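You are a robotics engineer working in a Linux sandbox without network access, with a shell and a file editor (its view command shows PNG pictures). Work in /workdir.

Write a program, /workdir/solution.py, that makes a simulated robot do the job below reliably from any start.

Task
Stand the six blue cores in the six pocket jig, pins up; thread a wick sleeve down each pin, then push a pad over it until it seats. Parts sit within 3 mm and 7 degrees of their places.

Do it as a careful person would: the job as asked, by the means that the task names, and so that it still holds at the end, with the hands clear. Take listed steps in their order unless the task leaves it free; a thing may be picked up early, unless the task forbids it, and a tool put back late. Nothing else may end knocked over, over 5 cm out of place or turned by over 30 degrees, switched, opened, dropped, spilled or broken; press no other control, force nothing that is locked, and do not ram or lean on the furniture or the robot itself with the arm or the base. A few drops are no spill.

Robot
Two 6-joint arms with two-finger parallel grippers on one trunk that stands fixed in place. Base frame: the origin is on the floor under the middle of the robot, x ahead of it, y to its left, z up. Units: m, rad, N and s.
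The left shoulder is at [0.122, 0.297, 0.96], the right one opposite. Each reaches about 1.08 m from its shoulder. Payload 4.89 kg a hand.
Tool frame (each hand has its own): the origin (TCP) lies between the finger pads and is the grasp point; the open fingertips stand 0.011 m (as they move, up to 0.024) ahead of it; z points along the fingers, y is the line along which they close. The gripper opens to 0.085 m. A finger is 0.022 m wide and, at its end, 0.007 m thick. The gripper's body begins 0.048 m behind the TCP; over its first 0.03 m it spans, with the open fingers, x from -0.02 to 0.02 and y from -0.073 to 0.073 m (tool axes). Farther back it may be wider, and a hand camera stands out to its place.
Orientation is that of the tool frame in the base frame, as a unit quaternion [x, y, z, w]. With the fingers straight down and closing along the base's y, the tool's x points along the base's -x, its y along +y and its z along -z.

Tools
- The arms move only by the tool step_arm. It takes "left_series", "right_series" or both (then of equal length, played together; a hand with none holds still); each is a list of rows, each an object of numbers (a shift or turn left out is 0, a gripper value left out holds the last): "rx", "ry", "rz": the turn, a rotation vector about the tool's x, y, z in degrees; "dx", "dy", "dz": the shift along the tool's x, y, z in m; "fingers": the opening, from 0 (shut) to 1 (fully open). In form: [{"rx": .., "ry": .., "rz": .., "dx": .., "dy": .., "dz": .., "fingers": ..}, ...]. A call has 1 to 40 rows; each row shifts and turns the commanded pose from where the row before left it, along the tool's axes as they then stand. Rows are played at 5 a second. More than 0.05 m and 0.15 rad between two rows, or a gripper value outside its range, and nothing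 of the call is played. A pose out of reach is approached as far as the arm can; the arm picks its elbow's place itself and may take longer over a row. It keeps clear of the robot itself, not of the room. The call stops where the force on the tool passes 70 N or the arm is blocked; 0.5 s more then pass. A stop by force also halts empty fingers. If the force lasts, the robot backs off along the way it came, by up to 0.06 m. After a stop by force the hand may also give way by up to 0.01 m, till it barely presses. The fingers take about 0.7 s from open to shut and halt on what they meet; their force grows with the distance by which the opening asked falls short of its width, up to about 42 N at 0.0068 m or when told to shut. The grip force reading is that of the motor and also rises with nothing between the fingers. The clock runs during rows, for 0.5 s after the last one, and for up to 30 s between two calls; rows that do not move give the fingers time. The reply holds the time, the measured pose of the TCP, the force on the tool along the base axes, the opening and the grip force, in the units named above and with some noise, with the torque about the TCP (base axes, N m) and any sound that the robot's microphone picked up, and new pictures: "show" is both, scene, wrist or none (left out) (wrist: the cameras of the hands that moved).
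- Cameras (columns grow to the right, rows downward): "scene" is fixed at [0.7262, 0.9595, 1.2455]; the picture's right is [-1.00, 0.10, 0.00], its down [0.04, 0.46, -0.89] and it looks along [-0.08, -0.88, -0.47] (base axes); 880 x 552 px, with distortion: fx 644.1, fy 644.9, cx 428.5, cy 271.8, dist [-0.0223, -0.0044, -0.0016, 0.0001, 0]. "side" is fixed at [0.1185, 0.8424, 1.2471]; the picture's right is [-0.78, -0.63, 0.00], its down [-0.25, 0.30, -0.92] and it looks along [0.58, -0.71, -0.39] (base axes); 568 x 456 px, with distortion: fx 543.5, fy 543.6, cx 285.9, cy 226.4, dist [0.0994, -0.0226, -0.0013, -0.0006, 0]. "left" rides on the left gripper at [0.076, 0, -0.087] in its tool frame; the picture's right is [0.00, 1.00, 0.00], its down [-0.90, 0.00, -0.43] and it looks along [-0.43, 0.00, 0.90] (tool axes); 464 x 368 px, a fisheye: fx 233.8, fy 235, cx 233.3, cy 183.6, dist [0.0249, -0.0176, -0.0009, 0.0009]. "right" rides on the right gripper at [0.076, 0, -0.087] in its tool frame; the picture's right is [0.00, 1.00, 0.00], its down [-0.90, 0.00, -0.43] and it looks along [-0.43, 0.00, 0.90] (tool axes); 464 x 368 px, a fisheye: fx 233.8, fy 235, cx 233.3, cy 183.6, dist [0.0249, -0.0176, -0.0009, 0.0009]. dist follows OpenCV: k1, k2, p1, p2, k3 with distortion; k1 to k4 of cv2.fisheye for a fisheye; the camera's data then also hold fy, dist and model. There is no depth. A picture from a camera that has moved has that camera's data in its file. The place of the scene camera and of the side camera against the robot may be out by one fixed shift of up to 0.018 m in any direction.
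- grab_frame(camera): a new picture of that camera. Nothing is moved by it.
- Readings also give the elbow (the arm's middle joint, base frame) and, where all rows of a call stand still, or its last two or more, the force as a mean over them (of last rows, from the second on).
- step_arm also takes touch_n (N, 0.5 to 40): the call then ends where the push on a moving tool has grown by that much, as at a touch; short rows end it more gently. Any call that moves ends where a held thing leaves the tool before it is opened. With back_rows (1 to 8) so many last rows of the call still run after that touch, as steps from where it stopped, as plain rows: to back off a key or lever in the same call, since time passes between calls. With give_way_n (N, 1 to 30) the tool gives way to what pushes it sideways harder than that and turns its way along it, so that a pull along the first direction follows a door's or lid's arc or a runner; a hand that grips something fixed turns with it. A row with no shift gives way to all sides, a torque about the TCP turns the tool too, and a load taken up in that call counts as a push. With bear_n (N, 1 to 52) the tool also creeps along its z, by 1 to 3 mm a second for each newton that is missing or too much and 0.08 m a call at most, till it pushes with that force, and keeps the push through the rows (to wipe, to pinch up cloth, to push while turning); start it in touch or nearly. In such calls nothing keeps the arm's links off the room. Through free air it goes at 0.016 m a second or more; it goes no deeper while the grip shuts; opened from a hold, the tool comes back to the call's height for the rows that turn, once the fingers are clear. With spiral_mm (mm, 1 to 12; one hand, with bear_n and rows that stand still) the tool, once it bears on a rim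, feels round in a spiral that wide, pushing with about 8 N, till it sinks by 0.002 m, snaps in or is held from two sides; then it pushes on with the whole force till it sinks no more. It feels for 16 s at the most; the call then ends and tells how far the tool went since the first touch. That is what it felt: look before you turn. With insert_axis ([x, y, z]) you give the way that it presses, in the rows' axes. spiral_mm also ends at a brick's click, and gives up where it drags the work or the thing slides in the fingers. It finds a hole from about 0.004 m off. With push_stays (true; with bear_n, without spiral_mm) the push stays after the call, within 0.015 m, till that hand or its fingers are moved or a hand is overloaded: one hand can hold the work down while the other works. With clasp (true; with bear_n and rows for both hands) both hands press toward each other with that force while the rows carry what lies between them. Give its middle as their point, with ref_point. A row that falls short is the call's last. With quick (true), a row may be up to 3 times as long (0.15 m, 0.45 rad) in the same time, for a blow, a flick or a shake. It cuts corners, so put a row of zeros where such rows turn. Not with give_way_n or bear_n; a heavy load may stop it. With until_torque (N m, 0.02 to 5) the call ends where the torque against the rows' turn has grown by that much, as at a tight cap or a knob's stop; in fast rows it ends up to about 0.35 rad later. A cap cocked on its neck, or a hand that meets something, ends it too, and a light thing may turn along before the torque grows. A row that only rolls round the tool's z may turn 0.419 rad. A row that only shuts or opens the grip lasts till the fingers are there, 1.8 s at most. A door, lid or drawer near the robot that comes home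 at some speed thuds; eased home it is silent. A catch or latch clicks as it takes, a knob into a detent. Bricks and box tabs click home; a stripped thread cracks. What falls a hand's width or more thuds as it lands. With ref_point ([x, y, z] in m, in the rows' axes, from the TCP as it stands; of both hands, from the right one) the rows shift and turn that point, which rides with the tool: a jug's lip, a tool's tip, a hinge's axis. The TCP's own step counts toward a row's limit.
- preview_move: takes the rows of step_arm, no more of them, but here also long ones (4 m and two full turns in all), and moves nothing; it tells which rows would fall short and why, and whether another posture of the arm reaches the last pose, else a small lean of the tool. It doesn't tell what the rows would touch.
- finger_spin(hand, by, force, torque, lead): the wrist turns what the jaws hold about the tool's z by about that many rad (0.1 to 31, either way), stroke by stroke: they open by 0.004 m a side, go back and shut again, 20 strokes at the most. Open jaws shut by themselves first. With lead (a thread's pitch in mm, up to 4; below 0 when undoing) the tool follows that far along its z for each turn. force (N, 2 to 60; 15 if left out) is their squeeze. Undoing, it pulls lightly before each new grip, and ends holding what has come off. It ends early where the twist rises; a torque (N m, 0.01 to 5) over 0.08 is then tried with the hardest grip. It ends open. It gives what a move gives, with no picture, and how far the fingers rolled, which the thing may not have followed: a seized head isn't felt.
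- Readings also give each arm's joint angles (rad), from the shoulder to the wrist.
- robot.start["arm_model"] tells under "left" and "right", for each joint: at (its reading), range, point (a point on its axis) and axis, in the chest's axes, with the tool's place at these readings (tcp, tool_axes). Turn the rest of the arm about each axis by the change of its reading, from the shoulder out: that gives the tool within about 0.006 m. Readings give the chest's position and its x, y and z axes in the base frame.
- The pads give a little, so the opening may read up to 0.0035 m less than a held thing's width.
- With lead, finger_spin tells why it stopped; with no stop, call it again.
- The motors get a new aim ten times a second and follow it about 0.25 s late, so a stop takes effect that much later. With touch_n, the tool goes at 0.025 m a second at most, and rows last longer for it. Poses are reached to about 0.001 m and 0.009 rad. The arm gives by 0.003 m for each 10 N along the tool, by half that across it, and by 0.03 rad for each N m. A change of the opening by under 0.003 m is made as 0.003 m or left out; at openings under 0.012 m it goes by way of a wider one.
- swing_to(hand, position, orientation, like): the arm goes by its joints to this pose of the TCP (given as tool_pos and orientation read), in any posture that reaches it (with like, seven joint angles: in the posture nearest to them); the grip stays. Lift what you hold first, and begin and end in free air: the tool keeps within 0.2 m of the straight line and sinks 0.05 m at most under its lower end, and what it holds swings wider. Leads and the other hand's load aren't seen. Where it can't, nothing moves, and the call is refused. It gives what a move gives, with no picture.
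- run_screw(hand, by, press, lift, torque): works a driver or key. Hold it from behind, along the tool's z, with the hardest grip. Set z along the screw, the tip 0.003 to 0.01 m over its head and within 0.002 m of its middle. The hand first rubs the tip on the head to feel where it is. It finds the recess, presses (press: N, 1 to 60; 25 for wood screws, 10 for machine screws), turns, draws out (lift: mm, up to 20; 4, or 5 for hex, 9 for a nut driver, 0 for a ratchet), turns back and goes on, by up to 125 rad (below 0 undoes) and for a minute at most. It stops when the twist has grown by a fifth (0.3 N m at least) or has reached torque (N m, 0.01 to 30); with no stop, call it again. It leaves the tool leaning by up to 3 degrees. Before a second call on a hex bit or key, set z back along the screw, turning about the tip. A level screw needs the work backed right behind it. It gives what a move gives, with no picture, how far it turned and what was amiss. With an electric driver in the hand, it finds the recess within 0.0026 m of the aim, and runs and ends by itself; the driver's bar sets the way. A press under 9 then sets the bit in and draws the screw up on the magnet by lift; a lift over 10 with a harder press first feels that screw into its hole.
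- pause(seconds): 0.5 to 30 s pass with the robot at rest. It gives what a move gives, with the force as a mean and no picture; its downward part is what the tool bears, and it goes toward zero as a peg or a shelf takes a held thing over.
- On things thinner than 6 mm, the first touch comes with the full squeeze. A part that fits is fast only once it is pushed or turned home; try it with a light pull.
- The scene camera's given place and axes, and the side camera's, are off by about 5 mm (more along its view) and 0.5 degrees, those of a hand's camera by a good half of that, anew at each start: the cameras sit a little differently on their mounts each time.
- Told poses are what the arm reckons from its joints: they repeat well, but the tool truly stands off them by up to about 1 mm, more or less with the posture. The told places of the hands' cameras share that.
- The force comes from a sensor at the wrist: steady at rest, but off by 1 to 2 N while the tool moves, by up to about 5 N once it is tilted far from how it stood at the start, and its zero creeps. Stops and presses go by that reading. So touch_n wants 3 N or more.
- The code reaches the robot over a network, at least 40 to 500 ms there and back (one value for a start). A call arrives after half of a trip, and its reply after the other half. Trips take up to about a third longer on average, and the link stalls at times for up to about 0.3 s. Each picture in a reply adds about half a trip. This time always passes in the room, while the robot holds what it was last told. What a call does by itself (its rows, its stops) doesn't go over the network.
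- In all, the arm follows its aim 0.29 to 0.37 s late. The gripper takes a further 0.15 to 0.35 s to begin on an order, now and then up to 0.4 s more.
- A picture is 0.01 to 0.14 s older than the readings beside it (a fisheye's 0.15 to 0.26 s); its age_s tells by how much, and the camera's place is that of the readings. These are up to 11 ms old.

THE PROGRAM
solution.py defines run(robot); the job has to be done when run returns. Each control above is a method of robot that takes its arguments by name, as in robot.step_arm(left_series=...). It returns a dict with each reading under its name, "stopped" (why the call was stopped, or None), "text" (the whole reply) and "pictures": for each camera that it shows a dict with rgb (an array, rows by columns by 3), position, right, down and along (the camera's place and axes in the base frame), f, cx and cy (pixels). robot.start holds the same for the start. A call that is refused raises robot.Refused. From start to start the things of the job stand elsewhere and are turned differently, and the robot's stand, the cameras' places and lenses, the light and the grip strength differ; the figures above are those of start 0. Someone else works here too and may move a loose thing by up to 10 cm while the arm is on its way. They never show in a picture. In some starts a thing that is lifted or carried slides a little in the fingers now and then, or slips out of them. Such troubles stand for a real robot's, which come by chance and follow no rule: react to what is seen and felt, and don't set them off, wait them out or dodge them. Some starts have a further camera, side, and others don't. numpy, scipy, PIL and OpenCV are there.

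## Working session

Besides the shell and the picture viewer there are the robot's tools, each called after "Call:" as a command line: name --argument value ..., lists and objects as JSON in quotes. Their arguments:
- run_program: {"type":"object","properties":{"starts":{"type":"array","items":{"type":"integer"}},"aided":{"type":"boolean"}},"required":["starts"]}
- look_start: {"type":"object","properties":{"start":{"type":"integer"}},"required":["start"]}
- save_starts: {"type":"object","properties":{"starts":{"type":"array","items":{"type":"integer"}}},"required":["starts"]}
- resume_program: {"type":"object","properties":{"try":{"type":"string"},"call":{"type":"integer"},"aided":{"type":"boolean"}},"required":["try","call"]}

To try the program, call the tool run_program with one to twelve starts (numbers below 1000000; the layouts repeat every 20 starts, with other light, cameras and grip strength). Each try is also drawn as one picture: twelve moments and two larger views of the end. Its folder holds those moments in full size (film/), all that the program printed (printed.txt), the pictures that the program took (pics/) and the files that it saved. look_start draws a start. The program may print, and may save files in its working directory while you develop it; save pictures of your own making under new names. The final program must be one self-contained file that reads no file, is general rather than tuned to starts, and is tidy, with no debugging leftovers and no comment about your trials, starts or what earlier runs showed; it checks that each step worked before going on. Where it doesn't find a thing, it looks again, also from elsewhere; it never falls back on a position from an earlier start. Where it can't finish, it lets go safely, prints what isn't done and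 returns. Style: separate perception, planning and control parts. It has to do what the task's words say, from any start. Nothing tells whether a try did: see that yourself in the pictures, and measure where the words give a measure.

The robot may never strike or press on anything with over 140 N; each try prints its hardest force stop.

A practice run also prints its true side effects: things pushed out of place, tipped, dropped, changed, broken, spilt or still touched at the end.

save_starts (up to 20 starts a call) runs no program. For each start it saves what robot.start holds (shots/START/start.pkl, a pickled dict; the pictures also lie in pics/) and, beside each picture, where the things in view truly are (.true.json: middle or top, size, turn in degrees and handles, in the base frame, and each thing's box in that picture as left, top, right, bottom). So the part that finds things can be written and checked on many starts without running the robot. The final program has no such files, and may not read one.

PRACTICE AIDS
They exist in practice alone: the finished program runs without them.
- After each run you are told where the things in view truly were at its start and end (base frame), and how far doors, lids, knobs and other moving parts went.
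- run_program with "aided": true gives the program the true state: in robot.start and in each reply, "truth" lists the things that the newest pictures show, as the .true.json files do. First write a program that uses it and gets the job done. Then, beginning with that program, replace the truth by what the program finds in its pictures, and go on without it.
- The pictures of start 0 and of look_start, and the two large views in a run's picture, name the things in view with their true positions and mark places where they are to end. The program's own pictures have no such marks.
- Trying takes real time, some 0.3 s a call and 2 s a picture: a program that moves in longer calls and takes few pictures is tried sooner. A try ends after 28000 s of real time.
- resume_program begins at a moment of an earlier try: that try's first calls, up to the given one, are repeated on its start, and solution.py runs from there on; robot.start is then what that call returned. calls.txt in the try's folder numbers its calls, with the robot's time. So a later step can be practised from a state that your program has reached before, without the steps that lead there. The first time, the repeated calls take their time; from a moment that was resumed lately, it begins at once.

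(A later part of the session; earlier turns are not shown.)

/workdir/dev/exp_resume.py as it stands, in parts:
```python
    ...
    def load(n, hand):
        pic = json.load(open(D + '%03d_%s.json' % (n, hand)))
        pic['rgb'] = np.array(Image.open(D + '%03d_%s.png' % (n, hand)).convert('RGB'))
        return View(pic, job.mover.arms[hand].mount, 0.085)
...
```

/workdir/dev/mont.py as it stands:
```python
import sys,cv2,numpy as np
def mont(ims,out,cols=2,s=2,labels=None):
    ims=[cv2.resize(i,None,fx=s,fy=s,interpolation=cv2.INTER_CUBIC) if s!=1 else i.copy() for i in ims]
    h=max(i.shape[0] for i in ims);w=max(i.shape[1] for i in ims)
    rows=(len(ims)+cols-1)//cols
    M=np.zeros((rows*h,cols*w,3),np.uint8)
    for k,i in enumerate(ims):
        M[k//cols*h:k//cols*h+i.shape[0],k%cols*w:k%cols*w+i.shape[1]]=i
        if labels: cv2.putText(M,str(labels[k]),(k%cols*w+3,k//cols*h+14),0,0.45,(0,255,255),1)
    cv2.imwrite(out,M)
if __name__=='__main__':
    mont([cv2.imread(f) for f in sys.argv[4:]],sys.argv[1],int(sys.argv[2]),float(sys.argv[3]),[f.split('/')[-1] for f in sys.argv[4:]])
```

```bash
cd /workdir; cut -c1-220 runs/028_start522/trace.txt; cut -c1-170 runs/028_start522/moves.txt | tail -24; ls runs/028_start522/pics | grep png | tail -22 | tr '\n' ' '
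```

```text
0.0 #0 calibrate 818 [-2.34 -4.64  4.47] [-0.37  0.03  0.05] [739.98  59.4  786.34] 90.01 shift 0.31
0.0 #0 calibrate 818 [-1.04  2.31  3.78] [-0.33  0.26 -0.08] [740.18  59.14 785.76] 89.93 shift 0.22
1031.9 #11 holder rack 77.57 0.66
1031.9 #11 holder tray 34.82 0.43
1031.9 #11   racked 0.33 False
1031.9 #11   racked 0.31 False
1031.9 #11   racked 0.28 False
1031.9 #11   racked 0.24 False
1031.9 #11   racked 0.28 False
1031.9 #11   racked 0.28 False
1031.9 #11   spot pad [ 572.93 -229.64  774.05] [ 0.76  0.76  1.55 -0.21]
1031.9 #11   spot pad [ 671.85 -381.19  774.05] [0.64 0.64 1.15 0.03]
1031.9 #11   spot pad [591.12 130.35 774.05] [0.69 0.69 1.35 0.7 ]
1031.9 #11   spot pad [651.11 107.82 774.05] [0.7  0.7  0.86 0.67]
1031.9 #11   spot pad [624.15 185.83 774.05] [0.68 0.68 1.26 0.43]
1031.9 #11   spot pad [679.65 191.8  774.05] [0.7  0.7  1.57 0.18]
1031.9 #11   spot sleeve [700.57  40.29 774.05] [ 0.66  0.66  0.94 -0.77]
1031.9 #11   spot sleeve [763.55   1.26 774.05] [0.36 0.36 2.13 0.56]
1031.9 #11   spot sleeve [763.52 -52.74 774.05] [0.03 0.03 3.11 0.32]
1031.9 #11   spot sleeve [763.61 121.26 774.05] [0.   0.   1.35 0.06]
1031.9 #11   spot sleeve [763.64 178.26 774.05] [ 0.    0.    0.29 -0.75]
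1031.9 #11   spot sleeve [708.08  52.29 774.05] [ 0.65  0.65  1.31 -0.8 ]
1031.9 #11   spot sleeve [763.58  55.26 774.05] [ 0.12  0.14 10.57 -3.5 ]
1031.9 #11   spot sleeve [702.07  44.79 764.05] [ 0.66  0.66  3.71 -0.82]
1031.9 #11   spot sleeve [706.57  31.29 764.05] [ 0.65  0.65  1.85 -0.77]
1050.8 #14   inspect sleeve True 3 0.55 T:[-0.8  0.6  0.1] yaw -172/7 tilt 90/90 [0.55 0.55 1.12 0.47]
1050.8 #14 stock pad [-288.88  167.45    8.73]
1050.8 #14 stock pad [49.48 88.15  8.73]
1050.8 #14 stock pad [132.25  60.69   8.73]
1050.8 #14 stock pad [ 71.35 148.71   8.73]
1050.8 #14 stock pad [128.02 117.04   8.73]
1050.8 #14 stock pad [-441.29   67.16    8.73]
1050.8 #14 stock sleeve [-16.85  37.24   2.88]
1050.8 #14 transfer sleeve left None [-16.85  37.24   2.88] tool z [ 0. -0. -1.] x [-0.99 -0.12  0.  ] 22.0 29.0 [0. 0. 0.]
1057.3 #15   confirm 0.62 [-0.64  0.32 -0.32] T:[-0.2  0.2  0.4] yaw -172/7 tilt 90/90
1061.6 #16   down [ 0.4  -0.05  0.2 ]
1069.0 #19   held [ 0.44  0.55 -2.42  0.  ] [-1.18  0.04 -0.95] 22.1 T:[-0.2  0.7  0.1] yaw 92/-90 tilt 89/90
1073.7 #20   laid 0.24
1096.2 #26   inspect sleeve True 3 0.61 T:[-0.4  0.6  0.1] yaw 90/91 tilt 90/90 [0.61 0.61 1.49 0.25]
1096.2 #26 transfer sleeve right 0 [-68.89 129.64   2.88] tool z [ 0.71  0.01 -0.71] x [0.71 0.01 0.71] 6.0 11.0 [0. 0. 0.]
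1107.7 #28   confirm 0.82 [0.04 0.   0.  ] T:[-0.4  0.6  0.1] yaw 90/91 tilt 90/90
1112.0 #29   down [-0.02 -0.27  0.73]
1122.2 #32   held [0.42 0.42 0.19 0.  ] [-0.03 -0.   -0.  ] 5.3 T:[-0.1  0.1  0.7] yaw -32/90 tilt 1/0
1122.2 #32   jig 0.5 [ 0.39 -0.49  0.03]
1122.2 #32   pin 0.59 [ 0.54 -0.43  0.03]
1127.0 #33   insert [-0.29 -0.17 -0.03] [0.6, -1.3, -0.3] 5.3
1132.2 #36   seated sleeve 0 0.95 [0. 0. 0.] T:[-0.   0.7 -0. ] yaw -33/90 tilt 0/0
13 1047.7 left 19 [] {'show': 'wrist'} [693.6  42.6 847.1] [0.8, -1.2, 0.8] 0.0161 0.1  []
14 1050.8 left 9 [] {'show': 'wrist'} [697.3  49.9 847.7] [-0.7, -1.5, 0.8] 0.0161 0.0  []
15 1057.3 left 17 [29.0] {'show': 'wrist'} [695.  41. 825.] [0.1, -0.2, 0.8] 0.0288 0.1  []
16 1061.6 left 16 [] {'touch_n': 6} [694.7  41.7 784.5] [0.0, -0.7, 0.2] 0.0288 0.1  []
17 1063.1 left 1 [0.0] {} [694.6  41.6 784.5] [0.0, -0.6, 0.5] 0.0221 40.4  []
18 1064.8 left 4 [] {} [693.9  41.8 824.8] [0.4, 0.3, 0.2] 0.0221 39.2  []
19 1069.0 left 15 [] {'show': 'wrist'} [610.3  -2.9 824.9] [0.1, -0.2, 0.5] 0.0221 39.9  []
20 1073.7 left 16 [] {'touch_n': 4} [610.1  -1.7 784.1] [-0.2, -0.2, 1.3] 0.0221 39.4 stopped in row 16 (left hand): the force on the tool changed by as muc []
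21 1075.6 left 1 [29.0] {} [610.1  -1.7 784.2] [0.1, -0.5, 0.9] 0.0288 0.0  []
22 1077.1 left 3 [] {} [610.   -1.5 823.9] [0.2, -0.5, 0.0] 0.0288 0.0  []
23 1083.0 left 22 [] {} [ 452.5  620.9 1048.6] [0.8, 0.0, 0.1] 0.0288 0.0  []
24 1088.7 right 24 [] {'show': 'wrist'} [617.6  10.5 829.5] [0.8, -0.3, -0.1] 0.0161 0.0  []
25 1092.4 right 12 [] {'show': 'wrist'} [634.  -10.4 829.5] [0.9, -0.1, 0.0] 0.0161 0.1  []
26 1096.2 right 12 [] {'show': 'wrist'} [617.8 -32.6 830.3] [1.2, 0.7, -0.6] 0.0161 0.1  []
27 1098.8 right 1 [11.0] {} [617.5 -32.6 850.5] [1.2, 0.2, -1.0] 0.0108 0.1  []
28 1107.7 right 40 [] {'show': 'wrist'} [597.3  -9.  826. ] [1.0, -1.3, -0.2] 0.0108 0.0  []
29 1112.0 right 16 [] {'touch_n': 6} [597.  -10.  786.4] [1.0, -1.1, 0.1] 0.0108 0.0  []
30 1113.5 right 1 [0.0] {} [596.9 -10.  786.5] [0.9, -1.2, 0.7] 0.0053 37.6  []
31 1115.2 right 4 [] {} [596.7 -10.  826.5] [0.7, -1.1, -0.9] 0.0053 37.3  []
32 1122.2 right 29 [] {'show': 'wrist'} [716.5 -60.  884.9] [0.7, -1.0, 0.3] 0.0053 37.4  []
33 1127.0 right 18 [] {'touch_n': 3} [716.6 -61.6 839.7] [0.6, -1.3, -0.3] 0.0053 37.2  []
34 1128.5 right 1 [16.0] {} [716.6 -61.5 839.7] [0.8, -1.3, -0.1] 0.0161 0.1  []
35 1130.2 right 4 [] {} [685.6 -62.2 870.8] [1.0, -0.9, -0.6] 0.0161 0.0  []
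36 1132.2 right 4 [] {'show': 'wrist'} [754.6 -60.5 880.8] [0.5, -1.1, -0.2] 0.0161 0.1  []
321_right.png 322_right.png 324_right.png 325_right.png 326_right.png 327_right.png 328_right.png 330_left.png 331_left.png 332_left.png 333_left.png 334_left.png 335_left.png 336_left.png 337_left.png 342_left.png 347_right.png 348_right.png 349_right.png 351_right.png 356_right.png 360_right.png 
```

```bash
cd /workdir; mkdir -p old/src_028 && cp src/* old/src_028/; cd dev; python3 final.py /workdir/solution.py; cd ..; md5sum solution.py; python3 -c "import ast;ast.parse(open('solution.py').read())"; diff runs/026_start520/solution.py solution.py
```

```text
defined once only: []
lines 2120 long 0 120
a902d7243b5d99f326a419c0079a4c9f  solution.py
172c172
<     "jig plate": ((-0.166, 0.166), (-0.031, 0.031), 0.006),
---
>     "jig plate": ((-0.163, 0.163), (-0.03, 0.03), 0.006),
1282a1283,1298
> def pin_grips(core):
>     """Grips on a lying core's pin, which gives a hold however the core is rolled or hemmed in."""
>     swings, heights, leans = (0, 20, -20), (59, 70), (90, 75, 105, 60, 120)
>     for swing, height, lean, camera_high in itertools.product(swings, heights, leans, (False, True)):
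>         roll = make_pose(0, turn(Z * (upward_roll(core.pose) + np.radians(swing))))
>         yield roll @ slanted_tool(lean, camera_high, PIN_WIDTH, height, 5), PIN_WIDTH
> 
> 
> def end_grips(sleeve):
>     """Grips on a lying sleeve's two ends, for where no finger fits beside it; the fingers' corners will do."""
>     middle = grip_frames(sleeve)[0] @ make_pose(SLEEVE.length / 2 * Z)
>     for aside, lean, side in itertools.product((0, 5, -5, 8, -8, 9.3, -9.3), (0, 10, -10, 20, -20), (1, -1)):
>         axes = turn(Z * np.radians(lean)) @ np.column_stack([side * X, side * Z, -Y])
>         yield middle @ make_pose(axes @ [aside * MM, 0, 2 * MM - fingertip(SLEEVE.length)], axes), SLEEVE.length
> 
> 
1292c1308,1309
<     rises, asides = {CORE: ((0, 2), [0]), SLEEVE: ([0], [0]), PAD: ((0, 2.5, 5), (0, 5, -5))}[part.kind]
---
>     rises = {CORE: (0, 2), SLEEVE: [0], PAD: (0, 2.5, 5)}[part.kind]
>     asides = {CORE: [0], SLEEVE: (0, 6, -6, 12, -12, 17, -17), PAD: (0, 5, -5)}[part.kind]
1296,1300c1313,1314
<     if part.kind is CORE and not part.upright:      # the pin gives a hold however the core is rolled or hemmed in
<         swings, heights, leans = (0, 20, -20), (59, 70), (90, 75, 105, 60, 120)
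<         for swing, height, lean, camera_high in itertools.product(swings, heights, leans, (False, True)):
<             roll = make_pose(0, turn(Z * (upward_roll(part.pose) + np.radians(swing))))
<             yield roll @ slanted_tool(lean, camera_high, PIN_WIDTH, height, 5), PIN_WIDTH
---
>     if part.kind is not PAD and not part.upright:
>         yield from pin_grips(part) if part.kind is CORE else end_grips(part)
```

Call:
run_program --starts '[612,613,614,615,616,617,618,619,620,621]' --aided false

```text
start 612: the program ran to its end; ended at 1280 s after 377 calls; force stops 0; side effects: none; picture: runs/029_start612/film.png
truly, at the start (base frame, m): blue core middle [0.627, 0.436, 0.773], turned 100.0 degrees; long wick sleeve middle [0.61, 0.235, 0.776], turned -83.0 degrees; blue core middle [0.633, 0.38, 0.773], turned 96.0 degrees; long wick sleeve middle [0.614, 0.201, 0.776], turned -83.0 degrees; blue core middle [0.638, 0.324, 0.773], turned 89.0 degrees; long wick sleeve middle [0.619, 0.167, 0.776], turned -83.0 degrees; blue core middle [0.721, 0.445, 0.773], turned -86.0 degrees; long wick sleeve middle [0.623, 0.134, 0.776], turned -83.0 degrees; blue core middle [0.727, 0.389, 0.773], turned -91.0 degrees; long wick sleeve middle [0.627, 0.1, 0.776], turned -83.0 degrees; blue core middle [0.732, 0.334, 0.773], turned -82.0 degrees; long wick sleeve middle [0.632, 0.066, 0.776], turned -83.0 degrees; bored pad middle [0.659, -0.182, 0.769], turned 3.0 degrees; bored pad middle [0.577, 0.008, 0.769], turned -123.0 degrees; bored pad middle [0.623, -0.063, 0.769], turned 70.0 degrees; bored pad middle [0.812, 0.118, 0.769], turned -121.0 degrees
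truly, at the end (base frame, m): blue core middle [0.74, 0.23, 0.806], turned -90.0 degrees; long wick sleeve middle [0.74, 0.134, 0.823], turned -81.0 degrees; blue core middle [0.74, 0.134, 0.806], turned -90.0 degrees; long wick sleeve middle [0.74, 0.086, 0.823], turned -77.0 degrees; blue core middle [0.74, 0.038, 0.806], turned -90.0 degrees; long wick sleeve middle [0.741, 0.038, 0.823], turned -74.0 degrees; blue core middle [0.74, 0.182, 0.806], turned -90.0 degrees; long wick sleeve middle [0.74, -0.01, 0.823], turned -83.0 degrees; blue core middle [0.74, 0.086, 0.806], turned -90.0 degrees; long wick sleeve middle [0.74, 0.23, 0.823], turned -83.0 degrees; blue core middle [0.74, -0.01, 0.806], turned -90.0 degrees; long wick sleeve middle [0.74, 0.182, 0.823], turned -82.0 degrees; bored pad middle [0.74, 0.086, 0.822], turned -91.0 degrees; bored pad middle [0.74, 0.182, 0.822], turned -90.0 degrees; bored pad middle [0.74, 0.134, 0.822], turned -91.0 degrees; bored pad middle [0.74, 0.23, 0.822], turned -90.0 degrees
All six cores stand in the jig, each with its sleeve and pad.

start 613: the program ran to its end; ended at 1360 s after 381 calls; force stops 0; side effects: none; picture: runs/029_start613/film.png
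truly, at the start (base frame, m): blue core middle [0.739, 0.418, 0.773], turned 83.0 degrees; long wick sleeve middle [0.77, 0.159, 0.776], turned -99.0 degrees; blue core middle [0.727, 0.364, 0.773], turned 79.0 degrees; long wick sleeve middle [0.764, 0.125, 0.776], turned -99.0 degrees; blue core middle [0.716, 0.309, 0.773], turned 72.0 degrees; long wick sleeve middle [0.759, 0.092, 0.776], turned -99.0 degrees; blue core middle [0.831, 0.4, 0.773], turned -103.0 degrees; long wick sleeve middle [0.754, 0.058, 0.776], turned -99.0 degrees; blue core middle [0.82, 0.345, 0.773], turned -108.0 degrees; long wick sleeve middle [0.749, 0.024, 0.776], turned -99.0 degrees; blue core middle [0.809, 0.29, 0.773], turned -99.0 degrees; long wick sleeve middle [0.744, -0.009, 0.776], turned -99.0 degrees; bored pad middle [0.927, 0.091, 0.769], turned 178.0 degrees; bored pad middle [0.746, -0.096, 0.769], turned 40.0 degrees; bored pad middle [0.751, -0.165, 0.769], turned -124.0 degrees; bored pad middle [0.687, -0.099, 0.769], turned -96.0 degrees
truly, at the end (base frame, m): blue core middle [0.84, 0.18, 0.806], turned -90.0 degrees; long wick sleeve middle [0.84, 0.083, 0.823], turned -104.0 degrees; blue core middle [0.84, 0.083, 0.806], turned -90.0 degrees; long wick sleeve middle [0.84, 0.036, 0.823], turned -100.0 degrees; blue core middle [0.84, -0.012, 0.806], turned -90.0 degrees; long wick sleeve middle [0.84, -0.012, 0.823], turned -107.0 degrees; blue core middle [0.84, 0.132, 0.806], turned -90.0 degrees; long wick sleeve middle [0.84, 0.18, 0.823], turned -104.0 degrees; blue core middle [0.84, 0.036, 0.806], turned -90.0 degrees; long wick sleeve middle [0.84, 0.132, 0.823], turned -112.0 degrees; blue core middle [0.84, -0.06, 0.806], turned -90.0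 degrees; bored pad middle [0.84, -0.06, 0.822], turned 89.0 degrees; bored pad middle [0.84, 0.18, 0.822], turned -91.0 degrees; bored pad middle [0.84, 0.083, 0.822], turned 89.0 degrees; bored pad middle [0.84, 0.132, 0.822], turned -89.0 degrees; bored pad middle [0.84, 0.036, 0.822], turned 91.0 degrees
Setback: a pad has slipped out of the right hand.
All six cores stand in the jig, each with its sleeve and pad.

start 614: the program ran to its end; ended at 1537 s after 419 calls; force stops 0; side effects: none; picture: runs/029_start614/film.png
truly, at the start (base frame, m): blue core middle [0.639, 0.535, 0.773], turned 97.0 degrees; long wick sleeve middle [0.639, 0.322, 0.776], turned -113.0 degrees; blue core middle [0.641, 0.479, 0.773], turned 93.0 degrees; long wick sleeve middle [0.626, 0.29, 0.776], turned -113.0 degrees; blue core middle [0.644, 0.423, 0.773], turned 87.0 degrees; long wick sleeve middle [0.613, 0.259, 0.776], turned -113.0 degrees; blue core middle [0.733, 0.54, 0.773], turned -88.0 degrees; long wick sleeve middle [0.599, 0.227, 0.776], turned -113.0 degrees; blue core middle [0.736, 0.484, 0.773], turned -93.0 degrees; long wick sleeve middle [0.586, 0.196, 0.776], turned -113.0 degrees; blue core middle [0.739, 0.428, 0.773], turned -85.0 degrees; long wick sleeve middle [0.573, 0.165, 0.776], turned -113.0 degrees; bored pad middle [0.758, -0.271, 0.769], turned 164.0 degrees; bored pad middle [0.683, -0.137, 0.769], turned -178.0 degrees; bored pad middle [0.579, -0.157, 0.769], turned -99.0 degrees; bored pad middle [0.63, 0.099, 0.769], turned 123.0 degrees
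truly, at the end (base frame, m): blue core middle [0.74, 0.28, 0.806], turned -90.0 degrees; long wick sleeve middle [0.74, 0.232, 0.823], turned -104.0 degrees; blue core middle [0.74, 0.136, 0.806], turned -90.0 degrees; long wick sleeve middle [0.741, 0.184, 0.823], turned -109.0 degrees; blue core middle [0.74, 0.088, 0.806], turned -90.0 degrees; blue core middle [0.74, 0.232, 0.806], turned -90.0 degrees; blue core middle [0.74, 0.184, 0.806], turned -90.0 degrees; long wick sleeve middle [0.74, 0.088, 0.823], turned -109.0 degrees; blue core middle [0.74, 0.04, 0.806], turned -90.0 degrees; long wick sleeve middle [0.74, 0.28, 0.823], turned -104.0 degrees; bored pad middle [0.74, 0.088, 0.822], turned 89.0 degrees; bored pad middle [0.74, 0.232, 0.822], turned -91.0 degrees; bored pad middle [0.74, 0.184, 0.822], turned -92.0 degrees; bored pad middle [0.74, 0.136, 0.822], turned -92.0 degrees; bored pad middle [0.74, 0.28, 0.822], turned 89.0 degrees; bored pad middle [0.74, 0.04, 0.822], turned -89.0 degrees
Setback: a core has slipped out of the left hand.
All six cores stand in the jig, each with its sleeve and pad.

start 615: the program ran to its end; ended at 1405 s after 389 calls; force stops 0; side effects: none; picture: runs/029_start615/film.png
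truly, at the start (base frame, m): blue core middle [0.656, 0.481, 0.773], turned 102.0 degrees; blue core middle [0.663, 0.426, 0.773], turned 98.0 degrees; blue core middle [0.671, 0.37, 0.773], turned 91.0 degrees; blue core middle [0.75, 0.494, 0.773], turned -84.0 degrees; blue core middle [0.757, 0.438, 0.773], turned -89.0 degrees; blue core middle [0.764, 0.383, 0.773], turned -80.0 degrees; bored pad middle [0.678, -0.033, 0.769], turned 74.0 degrees; bored pad middle [0.664, -0.15, 0.769], turned 118.0 degrees; bored pad middle [0.636, -0.243, 0.769], turned 121.0 degrees; bored pad middle [0.615, 0.254, 0.769], turned -163.0 degrees; bored pad middle [0.705, -0.213, 0.769], turned 165.0 degrees; bored pad middle [0.711, 0.024, 0.769], turned -120.0 degrees; sample stand middle [0.795, -0.104, 0.806], turned -90.0 degrees; shallow core tray middle [0.71, 0.432, 0.767], turned -82.0 degrees; wick holder middle [0.701, 0.166, 0.766], turned -78.0 degrees; belt start key middle [0.89, -0.172, 0.825], slid to -0.0 (shut 0.0, open 0.005)
truly, at the end (base frame, m): blue core middle [0.79, 0.184, 0.806], turned -90.0 degrees; blue core middle [0.79, 0.136, 0.806], turned -90.0 degrees; blue core middle [0.79, 0.04, 0.806], turned -90.0 degrees; blue core middle [0.79, 0.232, 0.806], turned -90.0 degrees; blue core middle [0.79, 0.088, 0.806], turned -90.0 degrees; blue core middle [0.79, 0.28, 0.806], turned -90.0 degrees; bored pad middle [0.79, 0.28, 0.822], turned -91.0 degrees; bored pad middle [0.79, 0.232, 0.822], turned -91.0 degrees; bored pad middle [0.79, 0.088, 0.822], turned 91.0 degrees; bored pad middle [0.79, 0.04, 0.822], turned -93.0 degrees; bored pad middle [0.79, 0.184, 0.822], turned 90.0 degrees; bored pad middle [0.79, 0.136, 0.822], turned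 90.0 degrees; shallow core tray middle [0.71, 0.432, 0.767], turned -82.0 degrees
truly, parts that move: belt start key slides from 0 (shut) to 5 (open) mm: -0 at the start, -0 to -0 on the way, -0 at the end; top right parts cabinet drawer slides from 0 (shut) to 125 (open) mm: 0 at the start, 0 to 0 on the way, 0 at the end; middle left parts cabinet drawer slides from 0 (shut) to 125 (open) mm: 0 at the start, 0 to 0 on the way, 0 at the end; bottom left parts cabinet drawer slides from 0 (shut) to 125 (open) mm: 0 at the start, 0 to 0 on the way, 0 at the end; middle right parts cabinet drawer slides from 0 (shut) to 125 (open) mm: 0 at the start, 0 to 0 on the way, 0 at the end; belt stop key slides from 0 (shut) to 5 (open) mm: -0 at the start, -0 to -0 on the way, -0 at the end; counter zero key slides from 0 (shut) to 5 (open) mm: -0 at the start, -0 to -0 on the way, -0 at the end; top third parts cabinet drawer slides from 0 (shut) to 125 (open) mm: 0 at the start, 0 to 0 on the way, 0 at the end
All six cores stand in the jig, each with its sleeve and pad.

start 616: the program ran to its end; ended at 1494 s after 441 calls; force stops 0; side effects: none; picture: runs/029_start616/film.png
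truly, at the start (base frame, m): blue core middle [0.798, 0.486, 0.773], turned 107.0 degrees; blue core middle [0.811, 0.431, 0.773], turned 103.0 degrees; blue core middle [0.823, 0.377, 0.773], turned 97.0 degrees; blue core middle [0.89, 0.507, 0.773], turned -78.0 degrees; blue core middle [0.903, 0.453, 0.773], turned -83.0 degrees; blue core middle [0.915, 0.398, 0.773], turned -75.0 degrees; bored pad middle [0.781, -0.121, 0.769], turned -106.0 degrees; bored pad middle [0.663, -0.136, 0.769], turned 89.0 degrees; bored pad middle [0.743, -0.05, 0.769], turned 154.0 degrees; bored pad middle [0.66, 0.035, 0.769], turned 104.0 degrees; bored pad middle [0.852, -0.194, 0.769], turned -137.0 degrees; bored pad middle [0.871, -0.017, 0.772], turned 24.0 degrees; wick holder middle [0.734, 0.095, 0.766], turned -92.0 degrees; sample stand middle [0.845, -0.104, 0.806], turned -90.0 degrees
truly, at the end (base frame, m): blue core middle [0.84, 0.232, 0.806], turned -90.0 degrees; blue core middle [0.84, 0.136, 0.806], turned -91.0 degrees; blue core middle [0.84, 0.04, 0.806], turned -91.0 degrees; blue core middle [0.84, 0.28, 0.806], turned -91.0 degrees; blue core middle [0.84, 0.184, 0.806], turned -90.0 degrees; blue core middle [0.84, 0.088, 0.806], turned -90.0 degrees; bored pad middle [0.84, 0.184, 0.822], turned 90.0 degrees; bored pad middle [0.84, 0.088, 0.822], turned -90.0 degrees; bored pad middle [0.84, 0.232, 0.822], turned -93.0 degrees; bored pad middle [0.84, 0.136, 0.822], turned 87.0 degrees; bored pad middle [0.84, 0.28, 0.822], turned 90.0 degrees; bored pad middle [0.84, 0.04, 0.822], turned 90.0 degrees
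truly, parts that move: middle second parts cabinet drawer slides from 0 (shut) to 125 (open) mm: 0 at the start, 0 to 0 on the way, 0 at the end; bottom second parts cabinet drawer slides from 0 (shut) to 125 (open) mm: 0 at the start, 0 to 0 on the way, 0 at the end; belt start key slides from 0 (shut) to 5 (open) mm: -0 at the start, -0 to -0 on the way, -0 at the end; middle left parts cabinet drawer slides from 0 (shut) to 125 (open) mm: 0 at the start, 0 to 0 on the way, 0 at the end; bottom left parts cabinet drawer slides from 0 (shut) to 125 (open) mm: 0 at the start, 0 to 0 on the way, 0 at the end; middle right parts cabinet drawer slides from 0 (shut) to 125 (open) mm: 0 at the start, 0 to 0 on the way, 0 at the end; top right parts cabinet drawer slides from 0 (shut) to 125 (open) mm: 0 at the start, 0 to 0 on the way, 0 at the end; top left parts cabinet drawer slides from 0 (shut) to 125 (open) mm: 0 at the start, 0 to 0 on the way, 0 at the end
Setback: a sleeve has slipped out of the left hand.
All six cores stand in the jig, each with its sleeve and pad.

start 617: the program ran to its end; ended at 1333 s after 377 calls; force stops 0; side effects: none; picture: runs/029_start617/film.png
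truly, at the start (base frame, m): blue core middle [0.682, 0.411, 0.773], turned 87.0 degrees; long wick sleeve middle [0.57, 0.185, 0.776], turned -97.0 degrees; blue core middle [0.675, 0.356, 0.773], turned 83.0 degrees; long wick sleeve middle [0.566, 0.152, 0.776], turned -97.0 degrees; blue core middle [0.667, 0.3, 0.773], turned 76.0 degrees; long wick sleeve middle [0.562, 0.118, 0.776], turned -97.0 degrees; blue core middle [0.776, 0.399, 0.773], turned -99.0 degrees; long wick sleeve middle [0.558, 0.084, 0.776], turned -97.0 degrees; blue core middle [0.768, 0.343, 0.773], turned -104.0 degrees; long wick sleeve middle [0.553, 0.05, 0.776], turned -97.0 degrees; blue core middle [0.761, 0.288, 0.773], turned -95.0 degrees; long wick sleeve middle [0.549, 0.017, 0.776], turned -97.0 degrees; bored pad middle [0.542, -0.083, 0.769], turned -82.0 degrees; bored pad middle [0.635, -0.295, 0.769], turned 97.0 degrees; bored pad middle [0.568, -0.279, 0.769], turned 13.0 degrees; bored pad middle [0.755, 0.018, 0.769], turned 102.0 degrees
truly, at the end (base frame, m): blue core middle [0.69, 0.18, 0.806], turned -90.0 degrees; long wick sleeve middle [0.69, 0.084, 0.823], turned -101.0 degrees; blue core middle [0.69, 0.084, 0.806], turned -90.0 degrees; long wick sleeve middle [0.69, 0.036, 0.823], turned -88.0 degrees; blue core middle [0.69, -0.012, 0.806], turned -90.0 degrees; long wick sleeve middle [0.69, -0.012, 0.823], turned -93.0 degrees; blue core middle [0.69, 0.132, 0.806], turned -90.0 degrees; long wick sleeve middle [0.69, -0.06, 0.823], turned -96.0 degrees; blue core middle [0.69, 0.036, 0.806], turned -90.0 degrees; long wick sleeve middle [0.69, 0.18, 0.823], turned -101.0 degrees; blue core middle [0.69, -0.06, 0.806], turned -90.0 degrees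; long wick sleeve middle [0.69, 0.132, 0.823], turned -97.0 degrees; bored pad middle [0.69, 0.18, 0.822], turned 89.0 degrees; bored pad middle [0.69, -0.012, 0.822], turned -92.0 degrees; bored pad middle [0.69, -0.06, 0.822], turned 90.0 degrees; bored pad middle [0.69, 0.132, 0.822], turned 90.0 degrees
All six cores stand in the jig, each with its sleeve and pad.

start 618: the program ran to its end; ended at 1411 s after 420 calls; force stops 0; side effects: none; picture: runs/029_start618/film.png
truly, at the start (base frame, m): blue core middle [0.752, 0.429, 0.773], turned 118.0 degrees; long wick sleeve middle [0.729, 0.135, 0.776], turned -89.0 degrees; blue core middle [0.775, 0.377, 0.773], turned 114.0 degrees; long wick sleeve middle [0.73, 0.101, 0.776], turned -89.0 degrees; blue core middle [0.797, 0.326, 0.773], turned 107.0 degrees; long wick sleeve middle [0.73, 0.067, 0.776], turned -89.0 degrees; blue core middle [0.839, 0.467, 0.773], turned -68.0 degrees; long wick sleeve middle [0.731, 0.033, 0.776], turned -89.0 degrees; blue core middle [0.861, 0.415, 0.773], turned -73.0 degrees; long wick sleeve middle [0.732, -0.001, 0.776], turned -89.0 degrees; blue core middle [0.884, 0.364, 0.773], turned -64.0 degrees; long wick sleeve middle [0.733, -0.035, 0.776], turned -89.0 degrees; bored pad middle [0.798, -0.01, 0.773], turned 138.0 degrees; bored pad middle [0.771, -0.116, 0.769], turned -145.0 degrees; bored pad middle [0.728, -0.278, 0.769], turned -4.0 degrees; bored pad middle [0.664, 0.165, 0.769], turned 120.0 degrees
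truly, at the end (base frame, m): blue core middle [0.84, 0.181, 0.806], turned -90.0 degrees; blue core middle [0.84, 0.085, 0.806], turned -90.0 degrees; blue core middle [0.84, -0.01, 0.806], turned -90.0 degrees; blue core middle [0.84, 0.23, 0.806], turned -90.0 degrees; blue core middle [0.84, 0.133, 0.806], turned -90.0 degrees; blue core middle [0.84, 0.037, 0.806], turned -90.0 degrees; bored pad middle [0.84, 0.133, 0.822], turned 91.0 degrees; bored pad middle [0.84, 0.181, 0.822], turned 91.0 degrees; bored pad middle [0.84, 0.037, 0.822], turned 89.0 degrees; bored pad middle [0.84, -0.01, 0.822], turned 91.0 degrees; bored pad middle [0.84, 0.23, 0.822], turned -90.0 degrees; bored pad middle [0.84, 0.085, 0.822], turned 90.0 degrees
Setback: a sleeve has slipped out of the left hand.
Setback: a pad is not where it was seen.
All six cores stand in the jig, each with its sleeve and pad.

start 619: the program ran to its end; ended at 1494 s after 421 calls; force stops 0; side effects: none; picture: runs/029_start619/film.png
truly, at the start (base frame, m): blue core middle [0.7, 0.405, 0.773], turned 95.0 degrees; blue core middle [0.701, 0.349, 0.773], turned 91.0 degrees; blue core middle [0.702, 0.293, 0.773], turned 85.0 degrees; blue core middle [0.795, 0.406, 0.773], turned -90.0 degrees; long wick sleeve middle [0.702, 0.029, 0.776], turned -88.0 degrees; blue core middle [0.796, 0.35, 0.773], turned -95.0 degrees; long wick sleeve middle [0.703, -0.005, 0.776], turned -88.0 degrees; blue core middle [0.797, 0.295, 0.773], turned -87.0 degrees; long wick sleeve middle [0.704, -0.039, 0.776], turned -88.0 degrees; bored pad middle [0.618, -0.076, 0.769], turned -92.0 degrees; bored pad middle [0.689, -0.234, 0.769], turned 160.0 degrees; bored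 pad middle [0.723, -0.144, 0.769], turned 9.0 degrees; bored pad middle [0.892, 0.106, 0.769], turned -86.0 degrees; bored pad middle [0.632, -0.28, 0.769], turned 163.0 degrees; bored pad middle [0.761, -0.335, 0.769], turned 39.0 degrees; shallow core tray middle [0.748, 0.35, 0.767], turned -89.0 degrees
truly, at the end (base frame, m): blue core middle [0.79, 0.18, 0.806], turned -91.0 degrees; long wick sleeve middle [0.79, 0.036, 0.823], turned -82.0 degrees; blue core middle [0.79, 0.084, 0.806], turned -90.0 degrees; long wick sleeve middle [0.79, -0.012, 0.823], turned -70.0 degrees; blue core middle [0.79, -0.012, 0.806], turned -90.0 degrees; blue core middle [0.79, 0.132, 0.806], turned -90.0 degrees; blue core middle [0.79, 0.036, 0.806], turned -90.0 degrees; long wick sleeve middle [0.79, 0.084, 0.823], turned -79.0 degrees; blue core middle [0.79, -0.06, 0.806], turned -90.0 degrees; bored pad middle [0.79, 0.18, 0.822], turned 90.0 degrees; bored pad middle [0.79, 0.084, 0.822], turned 90.0 degrees; bored pad middle [0.79, 0.132, 0.822], turned 90.0 degrees; bored pad middle [0.79, -0.06, 0.822], turned -90.0 degrees; bored pad middle [0.79, 0.036, 0.822], turned 90.0 degrees; bored pad middle [0.79, -0.012, 0.822], turned -89.0 degrees
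truly, parts that move: middle right parts cabinet drawer slides from 0 (shut) to 125 (open) mm: 0 at the start, 0 to 0 on the way, 0 at the end; belt stop key slides from 0 (shut) to 5 (open) mm: -0 at the start, -0 to -0 on the way, -0 at the end
Setback: a pad seems to have moved.
Setback: a pad is not where it was seen.
All six cores stand in the jig, each with its sleeve and pad.

start 620: the program ran to its end; ended at 1749 s after 569 calls; force stops 0; side effects: none; picture: runs/029_start620/film.png
truly, at the start (base frame, m): blue core middle [0.725, 0.467, 0.773], turned 110.0 degrees; blue core middle [0.74, 0.413, 0.773], turned 106.0 degrees; blue core middle [0.756, 0.359, 0.773], turned 100.0 degrees; blue core middle [0.816, 0.493, 0.773], turned -75.0 degrees; blue core middle [0.831, 0.439, 0.773], turned -80.0 degrees; blue core middle [0.847, 0.385, 0.773], turned -72.0 degrees; bored pad middle [0.751, 0.014, 0.769], turned -89.0 degrees; bored pad middle [0.681, -0.107, 0.769], turned -91.0 degrees; bored pad middle [0.76, -0.051, 0.769], turned 137.0 degrees; bored pad middle [0.801, -0.196, 0.769], turned 148.0 degrees; bored pad middle [0.701, -0.039, 0.769], turned 87.0 degrees; bored pad middle [0.826, -0.036, 0.769], turned 32.0 degrees; shallow core tray middle [0.786, 0.426, 0.767], turned -74.0 degrees; sample stand middle [0.845, -0.104, 0.806], turned -90.0 degrees
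truly, at the end (base frame, m): blue core middle [0.84, 0.232, 0.806], turned -90.0 degrees; blue core middle [0.84, 0.136, 0.806], turned -90.0 degrees; blue core middle [0.84, 0.04, 0.806], turned -90.0 degrees; blue core middle [0.84, 0.28, 0.806], turned -90.0 degrees; blue core middle [0.84, 0.184, 0.806], turned -90.0 degrees; blue core middle [0.84, 0.088, 0.806], turned -90.0 degrees; bored pad middle [0.84, 0.232, 0.822], turned 88.0 degrees; bored pad middle [0.84, 0.28, 0.822], turned 90.0 degrees; bored pad middle [0.84, 0.136, 0.822], turned -89.0 degrees; bored pad middle [0.801, -0.196, 0.769], turned 148.0 degrees; bored pad middle [0.84, 0.088, 0.822], turned -92.0 degrees; bored pad middle [0.84, 0.04, 0.822], turned 93.0 degrees
truly, parts that move: belt stop key slides from 0 (shut) to 5 (open) mm: -0 at the start, -0 to -0 on the way, -0 at the end; emergency stop slides from 0 (shut) to 9 (open) mm: -0 at the start, -0 to -0 on the way, -0 at the end; top left parts cabinet drawer slides from 0 (shut) to 125 (open) mm: 0 at the start, 0 to 0 on the way, 0 at the end; belt start key slides from 0 (shut) to 5 (open) mm: -0 at the start, -0 to -0 on the way, -0 at the end; counter zero key slides from 0 (shut) to 5 (open) mm: -0 at the start, -0 to -0 on the way, -0 at the end; top third parts cabinet drawer slides from 0 (shut) to 125 (open) mm: 0 at the start, 0 to 0 on the way, 0 at the end; middle third parts cabinet drawer slides from 0 (shut) to 125 (open) mm: 0 at the start, 0 to 0 on the way, 0 at the end; bottom third parts cabinet drawer slides from 0 (shut) to 125 (open) mm: 0 at the start, 0 to 0 on the way, -0 at the end
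Setback: a sleeve has slipped out of the left hand.
Setback: a sleeve has slipped out of the left hand.
Setback: the sleeve is missing from pocket 4.
Setback: the fingers did not get a good hold of a sleeve.
Setback: the fingers did not get a good hold of a sleeve.
Setback: the fingers did not get a good hold of a sleeve.
Setback: the fingers did not get a good hold of a sleeve.
Setback: the fingers did not get a good hold of a sleeve.
Setback: the fingers did not get a good hold of a sleeve.
Setback: no sleeve is within reach.
Setback: the fingers did not get a good hold of a sleeve.
Setback: the fingers did not get a good hold of a sleeve.
Setback: the fingers did not get a good hold of a sleeve.
Setback: the fingers did not get a good hold of a sleeve.
Setback: the fingers did not get a good hold of a sleeve.
Setback: the fingers did not get a good hold of a sleeve.
Setback: no sleeve is within reach.
Setback: the fingers did not get a good hold of a sleeve.
Setback: the fingers did not get a good hold of a sleeve.
Setback: the fingers did not get a good hold of a sleeve.
Setback: the fingers did not get a good hold of a sleeve.
Setback: the fingers did not get a good hold of a sleeve.
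Not done: pocket 4 has no sleeve, no pad.

start 621: the program ran to its end; ended at 1630 s after 456 calls; force stops 0; side effects: none; picture: runs/029_start621/film.png
truly, at the start (base frame, m): blue core middle [0.764, 0.386, 0.773], turned 111.0 degrees; long wick sleeve middle [0.684, 0.128, 0.776], turned -90.0 degrees; blue core middle [0.78, 0.333, 0.773], turned 107.0 degrees; long wick sleeve middle [0.684, 0.094, 0.776], turned -90.0 degrees; blue core middle [0.796, 0.279, 0.773], turned 100.0 degrees; long wick sleeve middle [0.684, 0.06, 0.776], turned -90.0 degrees; blue core middle [0.855, 0.413, 0.773], turned -75.0 degrees; long wick sleeve middle [0.685, 0.026, 0.776], turned -90.0 degrees; blue core middle [0.871, 0.36, 0.773], turned -80.0 degrees; long wick sleeve middle [0.685, -0.008, 0.776], turned -90.0 degrees; blue core middle [0.887, 0.306, 0.773], turned -71.0 degrees; long wick sleeve middle [0.685, -0.042, 0.776], turned -90.0 degrees; bored pad middle [0.714, -0.144, 0.769], turned 16.0 degrees; bored pad middle [0.778, -0.292, 0.769], turned 38.0 degrees; bored pad middle [0.705, -0.396, 0.769], turned 12.0 degrees; bored pad middle [0.807, -0.134, 0.769], turned 33.0 degrees
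truly, at the end (base frame, m): blue core middle [0.79, 0.131, 0.806], turned -90.0 degrees; long wick sleeve middle [0.79, 0.036, 0.823], turned -83.0 degrees; blue core middle [0.79, 0.036, 0.806], turned -90.0 degrees; long wick sleeve middle [0.791, -0.012, 0.823], turned -86.0 degrees; blue core middle [0.79, -0.06, 0.806], turned -90.0 degrees; long wick sleeve middle [0.79, -0.061, 0.823], turned -89.0 degrees; blue core middle [0.79, 0.18, 0.806], turned -90.0 degrees; blue core middle [0.79, 0.084, 0.806], turned -90.0 degrees; long wick sleeve middle [0.79, 0.084, 0.823], turned -94.0 degrees; blue core middle [0.79, -0.012, 0.806], turned -90.0 degrees; long wick sleeve middle [0.79, 0.132, 0.823], turned -90.0 degrees; bored pad middle [0.79, 0.131, 0.822], turned -90.0 degrees; bored pad middle [0.79, -0.012, 0.822], turned 90.0 degrees; bored pad middle [0.79, -0.06, 0.822], turned 91.0 degrees; bored pad middle [0.79, 0.084, 0.822], turned -90.0 degrees; bored pad middle [0.79, 0.036, 0.822], turned -90.0 degrees
Setback: a pad has slipped out of the right hand.
Setback: a pad has slipped out of the right hand.
All six cores stand in the jig, each with its sleeve and pad.
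```

```bash
cd /workdir; ls runs/029_start620/pics | grep png | tr '\n' ' ' | cut -c1-4000; echo; cat dev/t_verify.py
```

```text
000_left.png 000_right.png 000_scene.png 000_side.png 002_left.png 004_left.png 005_left.png 007_left.png 008_left.png 010_left.png 012_left.png 013_left.png 014_left.png 017_right.png 019_right.png 020_right.png 022_right.png 023_right.png 025_right.png 026_right.png 028_right.png 029_right.png 031_right.png 036_right.png 037_right.png 045_left.png 046_left.png 048_left.png 049_left.png 054_left.png 059_left.png 061_left.png 062_left.png 063_left.png 068_left.png 073_left.png 074_left.png 075_left.png 077_left.png 078_left.png 083_left.png 088_left.png 089_left.png 090_left.png 092_left.png 097_left.png 101_left.png 102_left.png 107_left.png 112_left.png 113_left.png 114_left.png 116_left.png 120_left.png 125_left.png 126_left.png 127_left.png 128_left.png 130_left.png 134_left.png 139_left.png 140_left.png 141_left.png 142_left.png 147_left.png 151_left.png 152_left.png 153_left.png 155_left.png 156_left.png 160_left.png 166_left.png 167_left.png 168_left.png 170_left.png 174_left.png 178_left.png 179_left.png 181_left.png 182_left.png 183_left.png 187_left.png 192_left.png 193_left.png 194_left.png 195_left.png 200_left.png 204_left.png 205_left.png 206_left.png 207_left.png 209_left.png 213_left.png 217_left.png 218_left.png 223_left.png 227_left.png 228_left.png 232_left.png 237_left.png 238_left.png 239_left.png 240_left.png 241_left.png 245_left.png 246_left.png 248_left.png 249_left.png 250_left.png 251_left.png 252_left.png 254_right.png 255_right.png 256_right.png 259_left.png 260_left.png 261_left.png 262_left.png 263_left.png 264_left.png 265_left.png 269_left.png 274_left.png 275_left.png 279_left.png 280_left.png 281_left.png 282_left.png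 283_left.png 285_left.png 286_left.png 287_left.png 289_right.png 290_right.png 291_right.png 293_left.png 294_left.png 296_left.png 297_left.png 301_left.png 304_left.png 305_left.png 306_left.png 307_left.png 308_left.png 309_left.png 311_left.png 312_left.png 313_left.png 314_left.png 316_right.png 317_right.png 318_right.png 320_left.png 321_left.png 322_left.png 323_left.png 328_left.png 332_left.png 333_left.png 334_left.png 335_left.png 336_left.png 340_left.png 341_left.png 342_left.png 343_left.png 348_left.png 349_left.png 350_left.png 351_left.png 355_left.png 356_left.png 357_left.png 358_left.png 363_left.png 364_left.png 365_left.png 366_left.png 372_left.png 373_left.png 374_left.png 375_left.png 380_left.png 381_left.png 382_left.png 383_left.png 384_left.png 385_left.png 386_left.png 388_right.png 389_right.png 390_right.png 393_left.png 394_left.png 395_left.png 396_left.png 400_left.png 401_left.png 402_left.png 403_left.png 407_left.png 408_left.png 409_left.png 411_right.png 412_right.png 413_right.png 415_right.png 419_right.png 420_right.png 422_right.png 426_right.png 428_left.png 435_right.png 436_right.png 437_right.png 438_right.png 442_right.png 443_right.png 445_right.png 449_right.png 450_right.png 458_right.png 462_right.png 463_right.png 465_right.png 469_right.png 470_right.png 478_right.png 479_right.png 480_right.png 481_right.png 485_right.png 486_right.png 488_right.png 492_right.png 493_right.png 500_left.png 501_left.png 502_left.png 503_left.png 507_left.png 508_left.png 510_left.png 514_left.png 515_left.png 522_left.png 524_left.png 529_left.png 530_left.png 531_left.png 532_left.png 533_left.png 534_left.png 535_left.png 536_left.png 537_left.png 538_left.png 539_left.png 543_left.png 544_left.png 545_left.png 546_left.png 551_left.png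 552_left.png 553_left.png 554_left.png 560_left.png 561_left.png 562_left.png 563_left.png 568_left.png 569_left.png 570_left.png 571_left.png 572_left.png 573_left.png 574_left.png 576_right.png 577_right.png 578_right.png 580_left.png 581_left.png 582_left.png 583_left.png 587_left.png 588_left.png 589_left.png 590_left.png 595_left.png 596_left.png 597_left.png 598_left.png 602_left.png 603_left.png 604_left.png 605_left.png 610_left.png 611_left.png 612_left.png 613_left.png 618_left.png 619_left.png 

"""crops of each pocket: last frontal picture with a bare sleeve is found by time order; top view at the end"""
import sys,glob,json,cv2,numpy as np,os
sys.path.insert(0,'/workdir/dev')
from mont import mont
def load(j):
    d=json.load(open(j)); return d
def proj(d,P):
    R=np.array([d['right'],d['down'],d['along']]).T
    l=(np.asarray(P)-d['position'])@R
    r=np.hypot(l[...,0],l[...,1])+1e-12; a=np.arctan2(r,l[...,2])
    s=a*np.polyval([*d['dist'][::-1],1.0],a**2)/r
    return l[...,:2]*s[...,None]*[d['f'],d['fy']]+[d['cx'],d['cy']]
def crop(j,d,P,half,size=110):
    im=cv2.imread(j[:-5]+'.png'); eye=np.array(d['position']); s=(P-eye)/np.linalg.norm(P-eye)
    right=np.cross(s,[0,0,1.]); right/=np.linalg.norm(right); down=np.cross(s,right)
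    t=np.linspace(-half,half,size)
    px=proj(d,P+t[None,:,None]*right+t[:,None,None]*down).astype(np.float32)
    return cv2.remap(im,px[...,0],px[...,1],cv2.INTER_CUBIC)
if __name__=='__main__':
    out=sys.argv[1]; rows=[];labels=[]
    for a in sys.argv[2:]:
        run,x,y0=a.split(':'); x=float(x);y0=float(y0)
        js=sorted(glob.glob(f'/workdir/runs/{run}/pics/*_left.json')+glob.glob(f'/workdir/runs/{run}/pics/*_right.json'),key=os.path.basename)
        ds=[load(j) for j in js]
        front=[];top=[]
        for k in range(6):
            P=np.array([x,y0+0.048*k,0.786])
            def aimed(d,T,lead):
                line=np.array(d['along'])-lead*np.array(d['down']); line/=np.linalg.norm(line)
                v=T-d['position']; return np.linalg.norm(np.cross(v,line))<0.005 and v@line>0
            f=[i for i,d in enumerate(ds) if aimed(d,P+[0,0,0.03],0.3)]
            t=[i for i,d in enumerate(ds) if aimed(d,P+[0,0,0.05],0.25)]
            s=[i for i in f if i<t[0]-2]
            # the frontal looks before the pad: core, then sleeve (the last one)
            i=s[-1]
            front.append((crop(js[i],ds[i],P+[0,0,0.03],0.035),os.path.basename(js[i])[:3]))
            top.append((crop(js[t[-1]],ds[t[-1]],P+[0,0,0.05],0.018),os.path.basename(js[t[-1]])[:3]))
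        for n,(im,l) in enumerate(front+top):
            rows.append(im); labels.append(run[-3:] if n==0 else '')
    mont(rows,out,12,1,labels)
```

View /workdir/runs/029_start620/film.png

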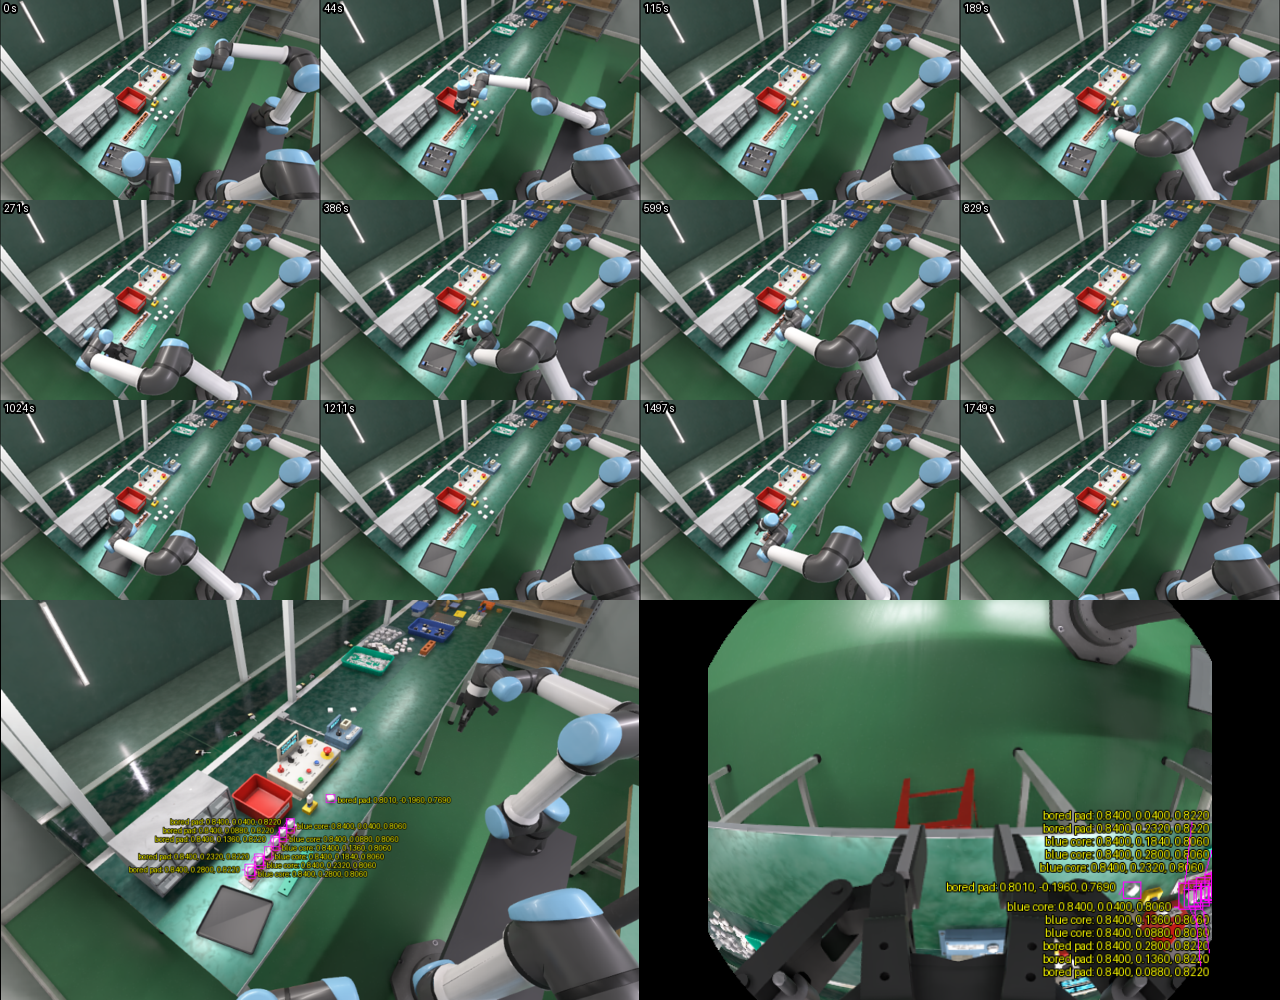

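```bash
cd /workdir/runs/029_start620/pics; python3 /workdir/dev/mont.py /tmp/m1.png 3 1 333_left.png 334_left.png 335_left.png 336_left.png 340_left.png 341_left.png 342_left.png 343_left.png 351_left.png; for n in 323 328 332 333 334 335 336 340 341 342 343 351 358 366 375; do python3 -c "
import json;d=json.load(open('${n}_left.json'));print($n,d['position'],d['along'])"; done
```

```text
323 [0.6322, 0.2535, 0.9284] [0.4279, -0.0027, -0.9038]
328 [0.7619, 0.1358, 0.9825] [0.436, 0.0006, -0.9]
332 [0.7393, 0.1362, 0.8843] [0.9577, 0.0019, -0.2876]
333 [0.8837, 0.1891, 0.9357] [0.729, 0.3856, -0.5656]
334 [0.8926, 0.267, 0.9083] [0.8226, 0.0002, -0.5685]
335 [0.8836, 0.3458, 0.9348] [0.7312, -0.3858, -0.5625]
336 [0.9067, 0.2704, 0.8655] [0.8242, -0.0283, -0.5656]
340 [0.884, 0.1883, 0.9365] [0.7278, 0.3877, -0.5657]
341 [0.8931, 0.2677, 0.9068] [0.8264, 0.0008, -0.5631]
342 [0.8848, 0.3447, 0.937] [0.7265, -0.3848, -0.5693]
343 [0.8985, 0.2691, 0.8453] [0.9086, -0.0164, -0.4174]
351 [0.8962, 0.2708, 0.8265] [0.96, -0.0315, -0.2784]
358 [0.9068, 0.2719, 0.8834] [0.7115, -0.0269, -0.7022]
366 [0.8953, 0.2656, 0.8643] [0.8271, 0.003, -0.562]
375 [0.8872, 0.2696, 0.844] [0.91, -0.0154, -0.4145]
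```

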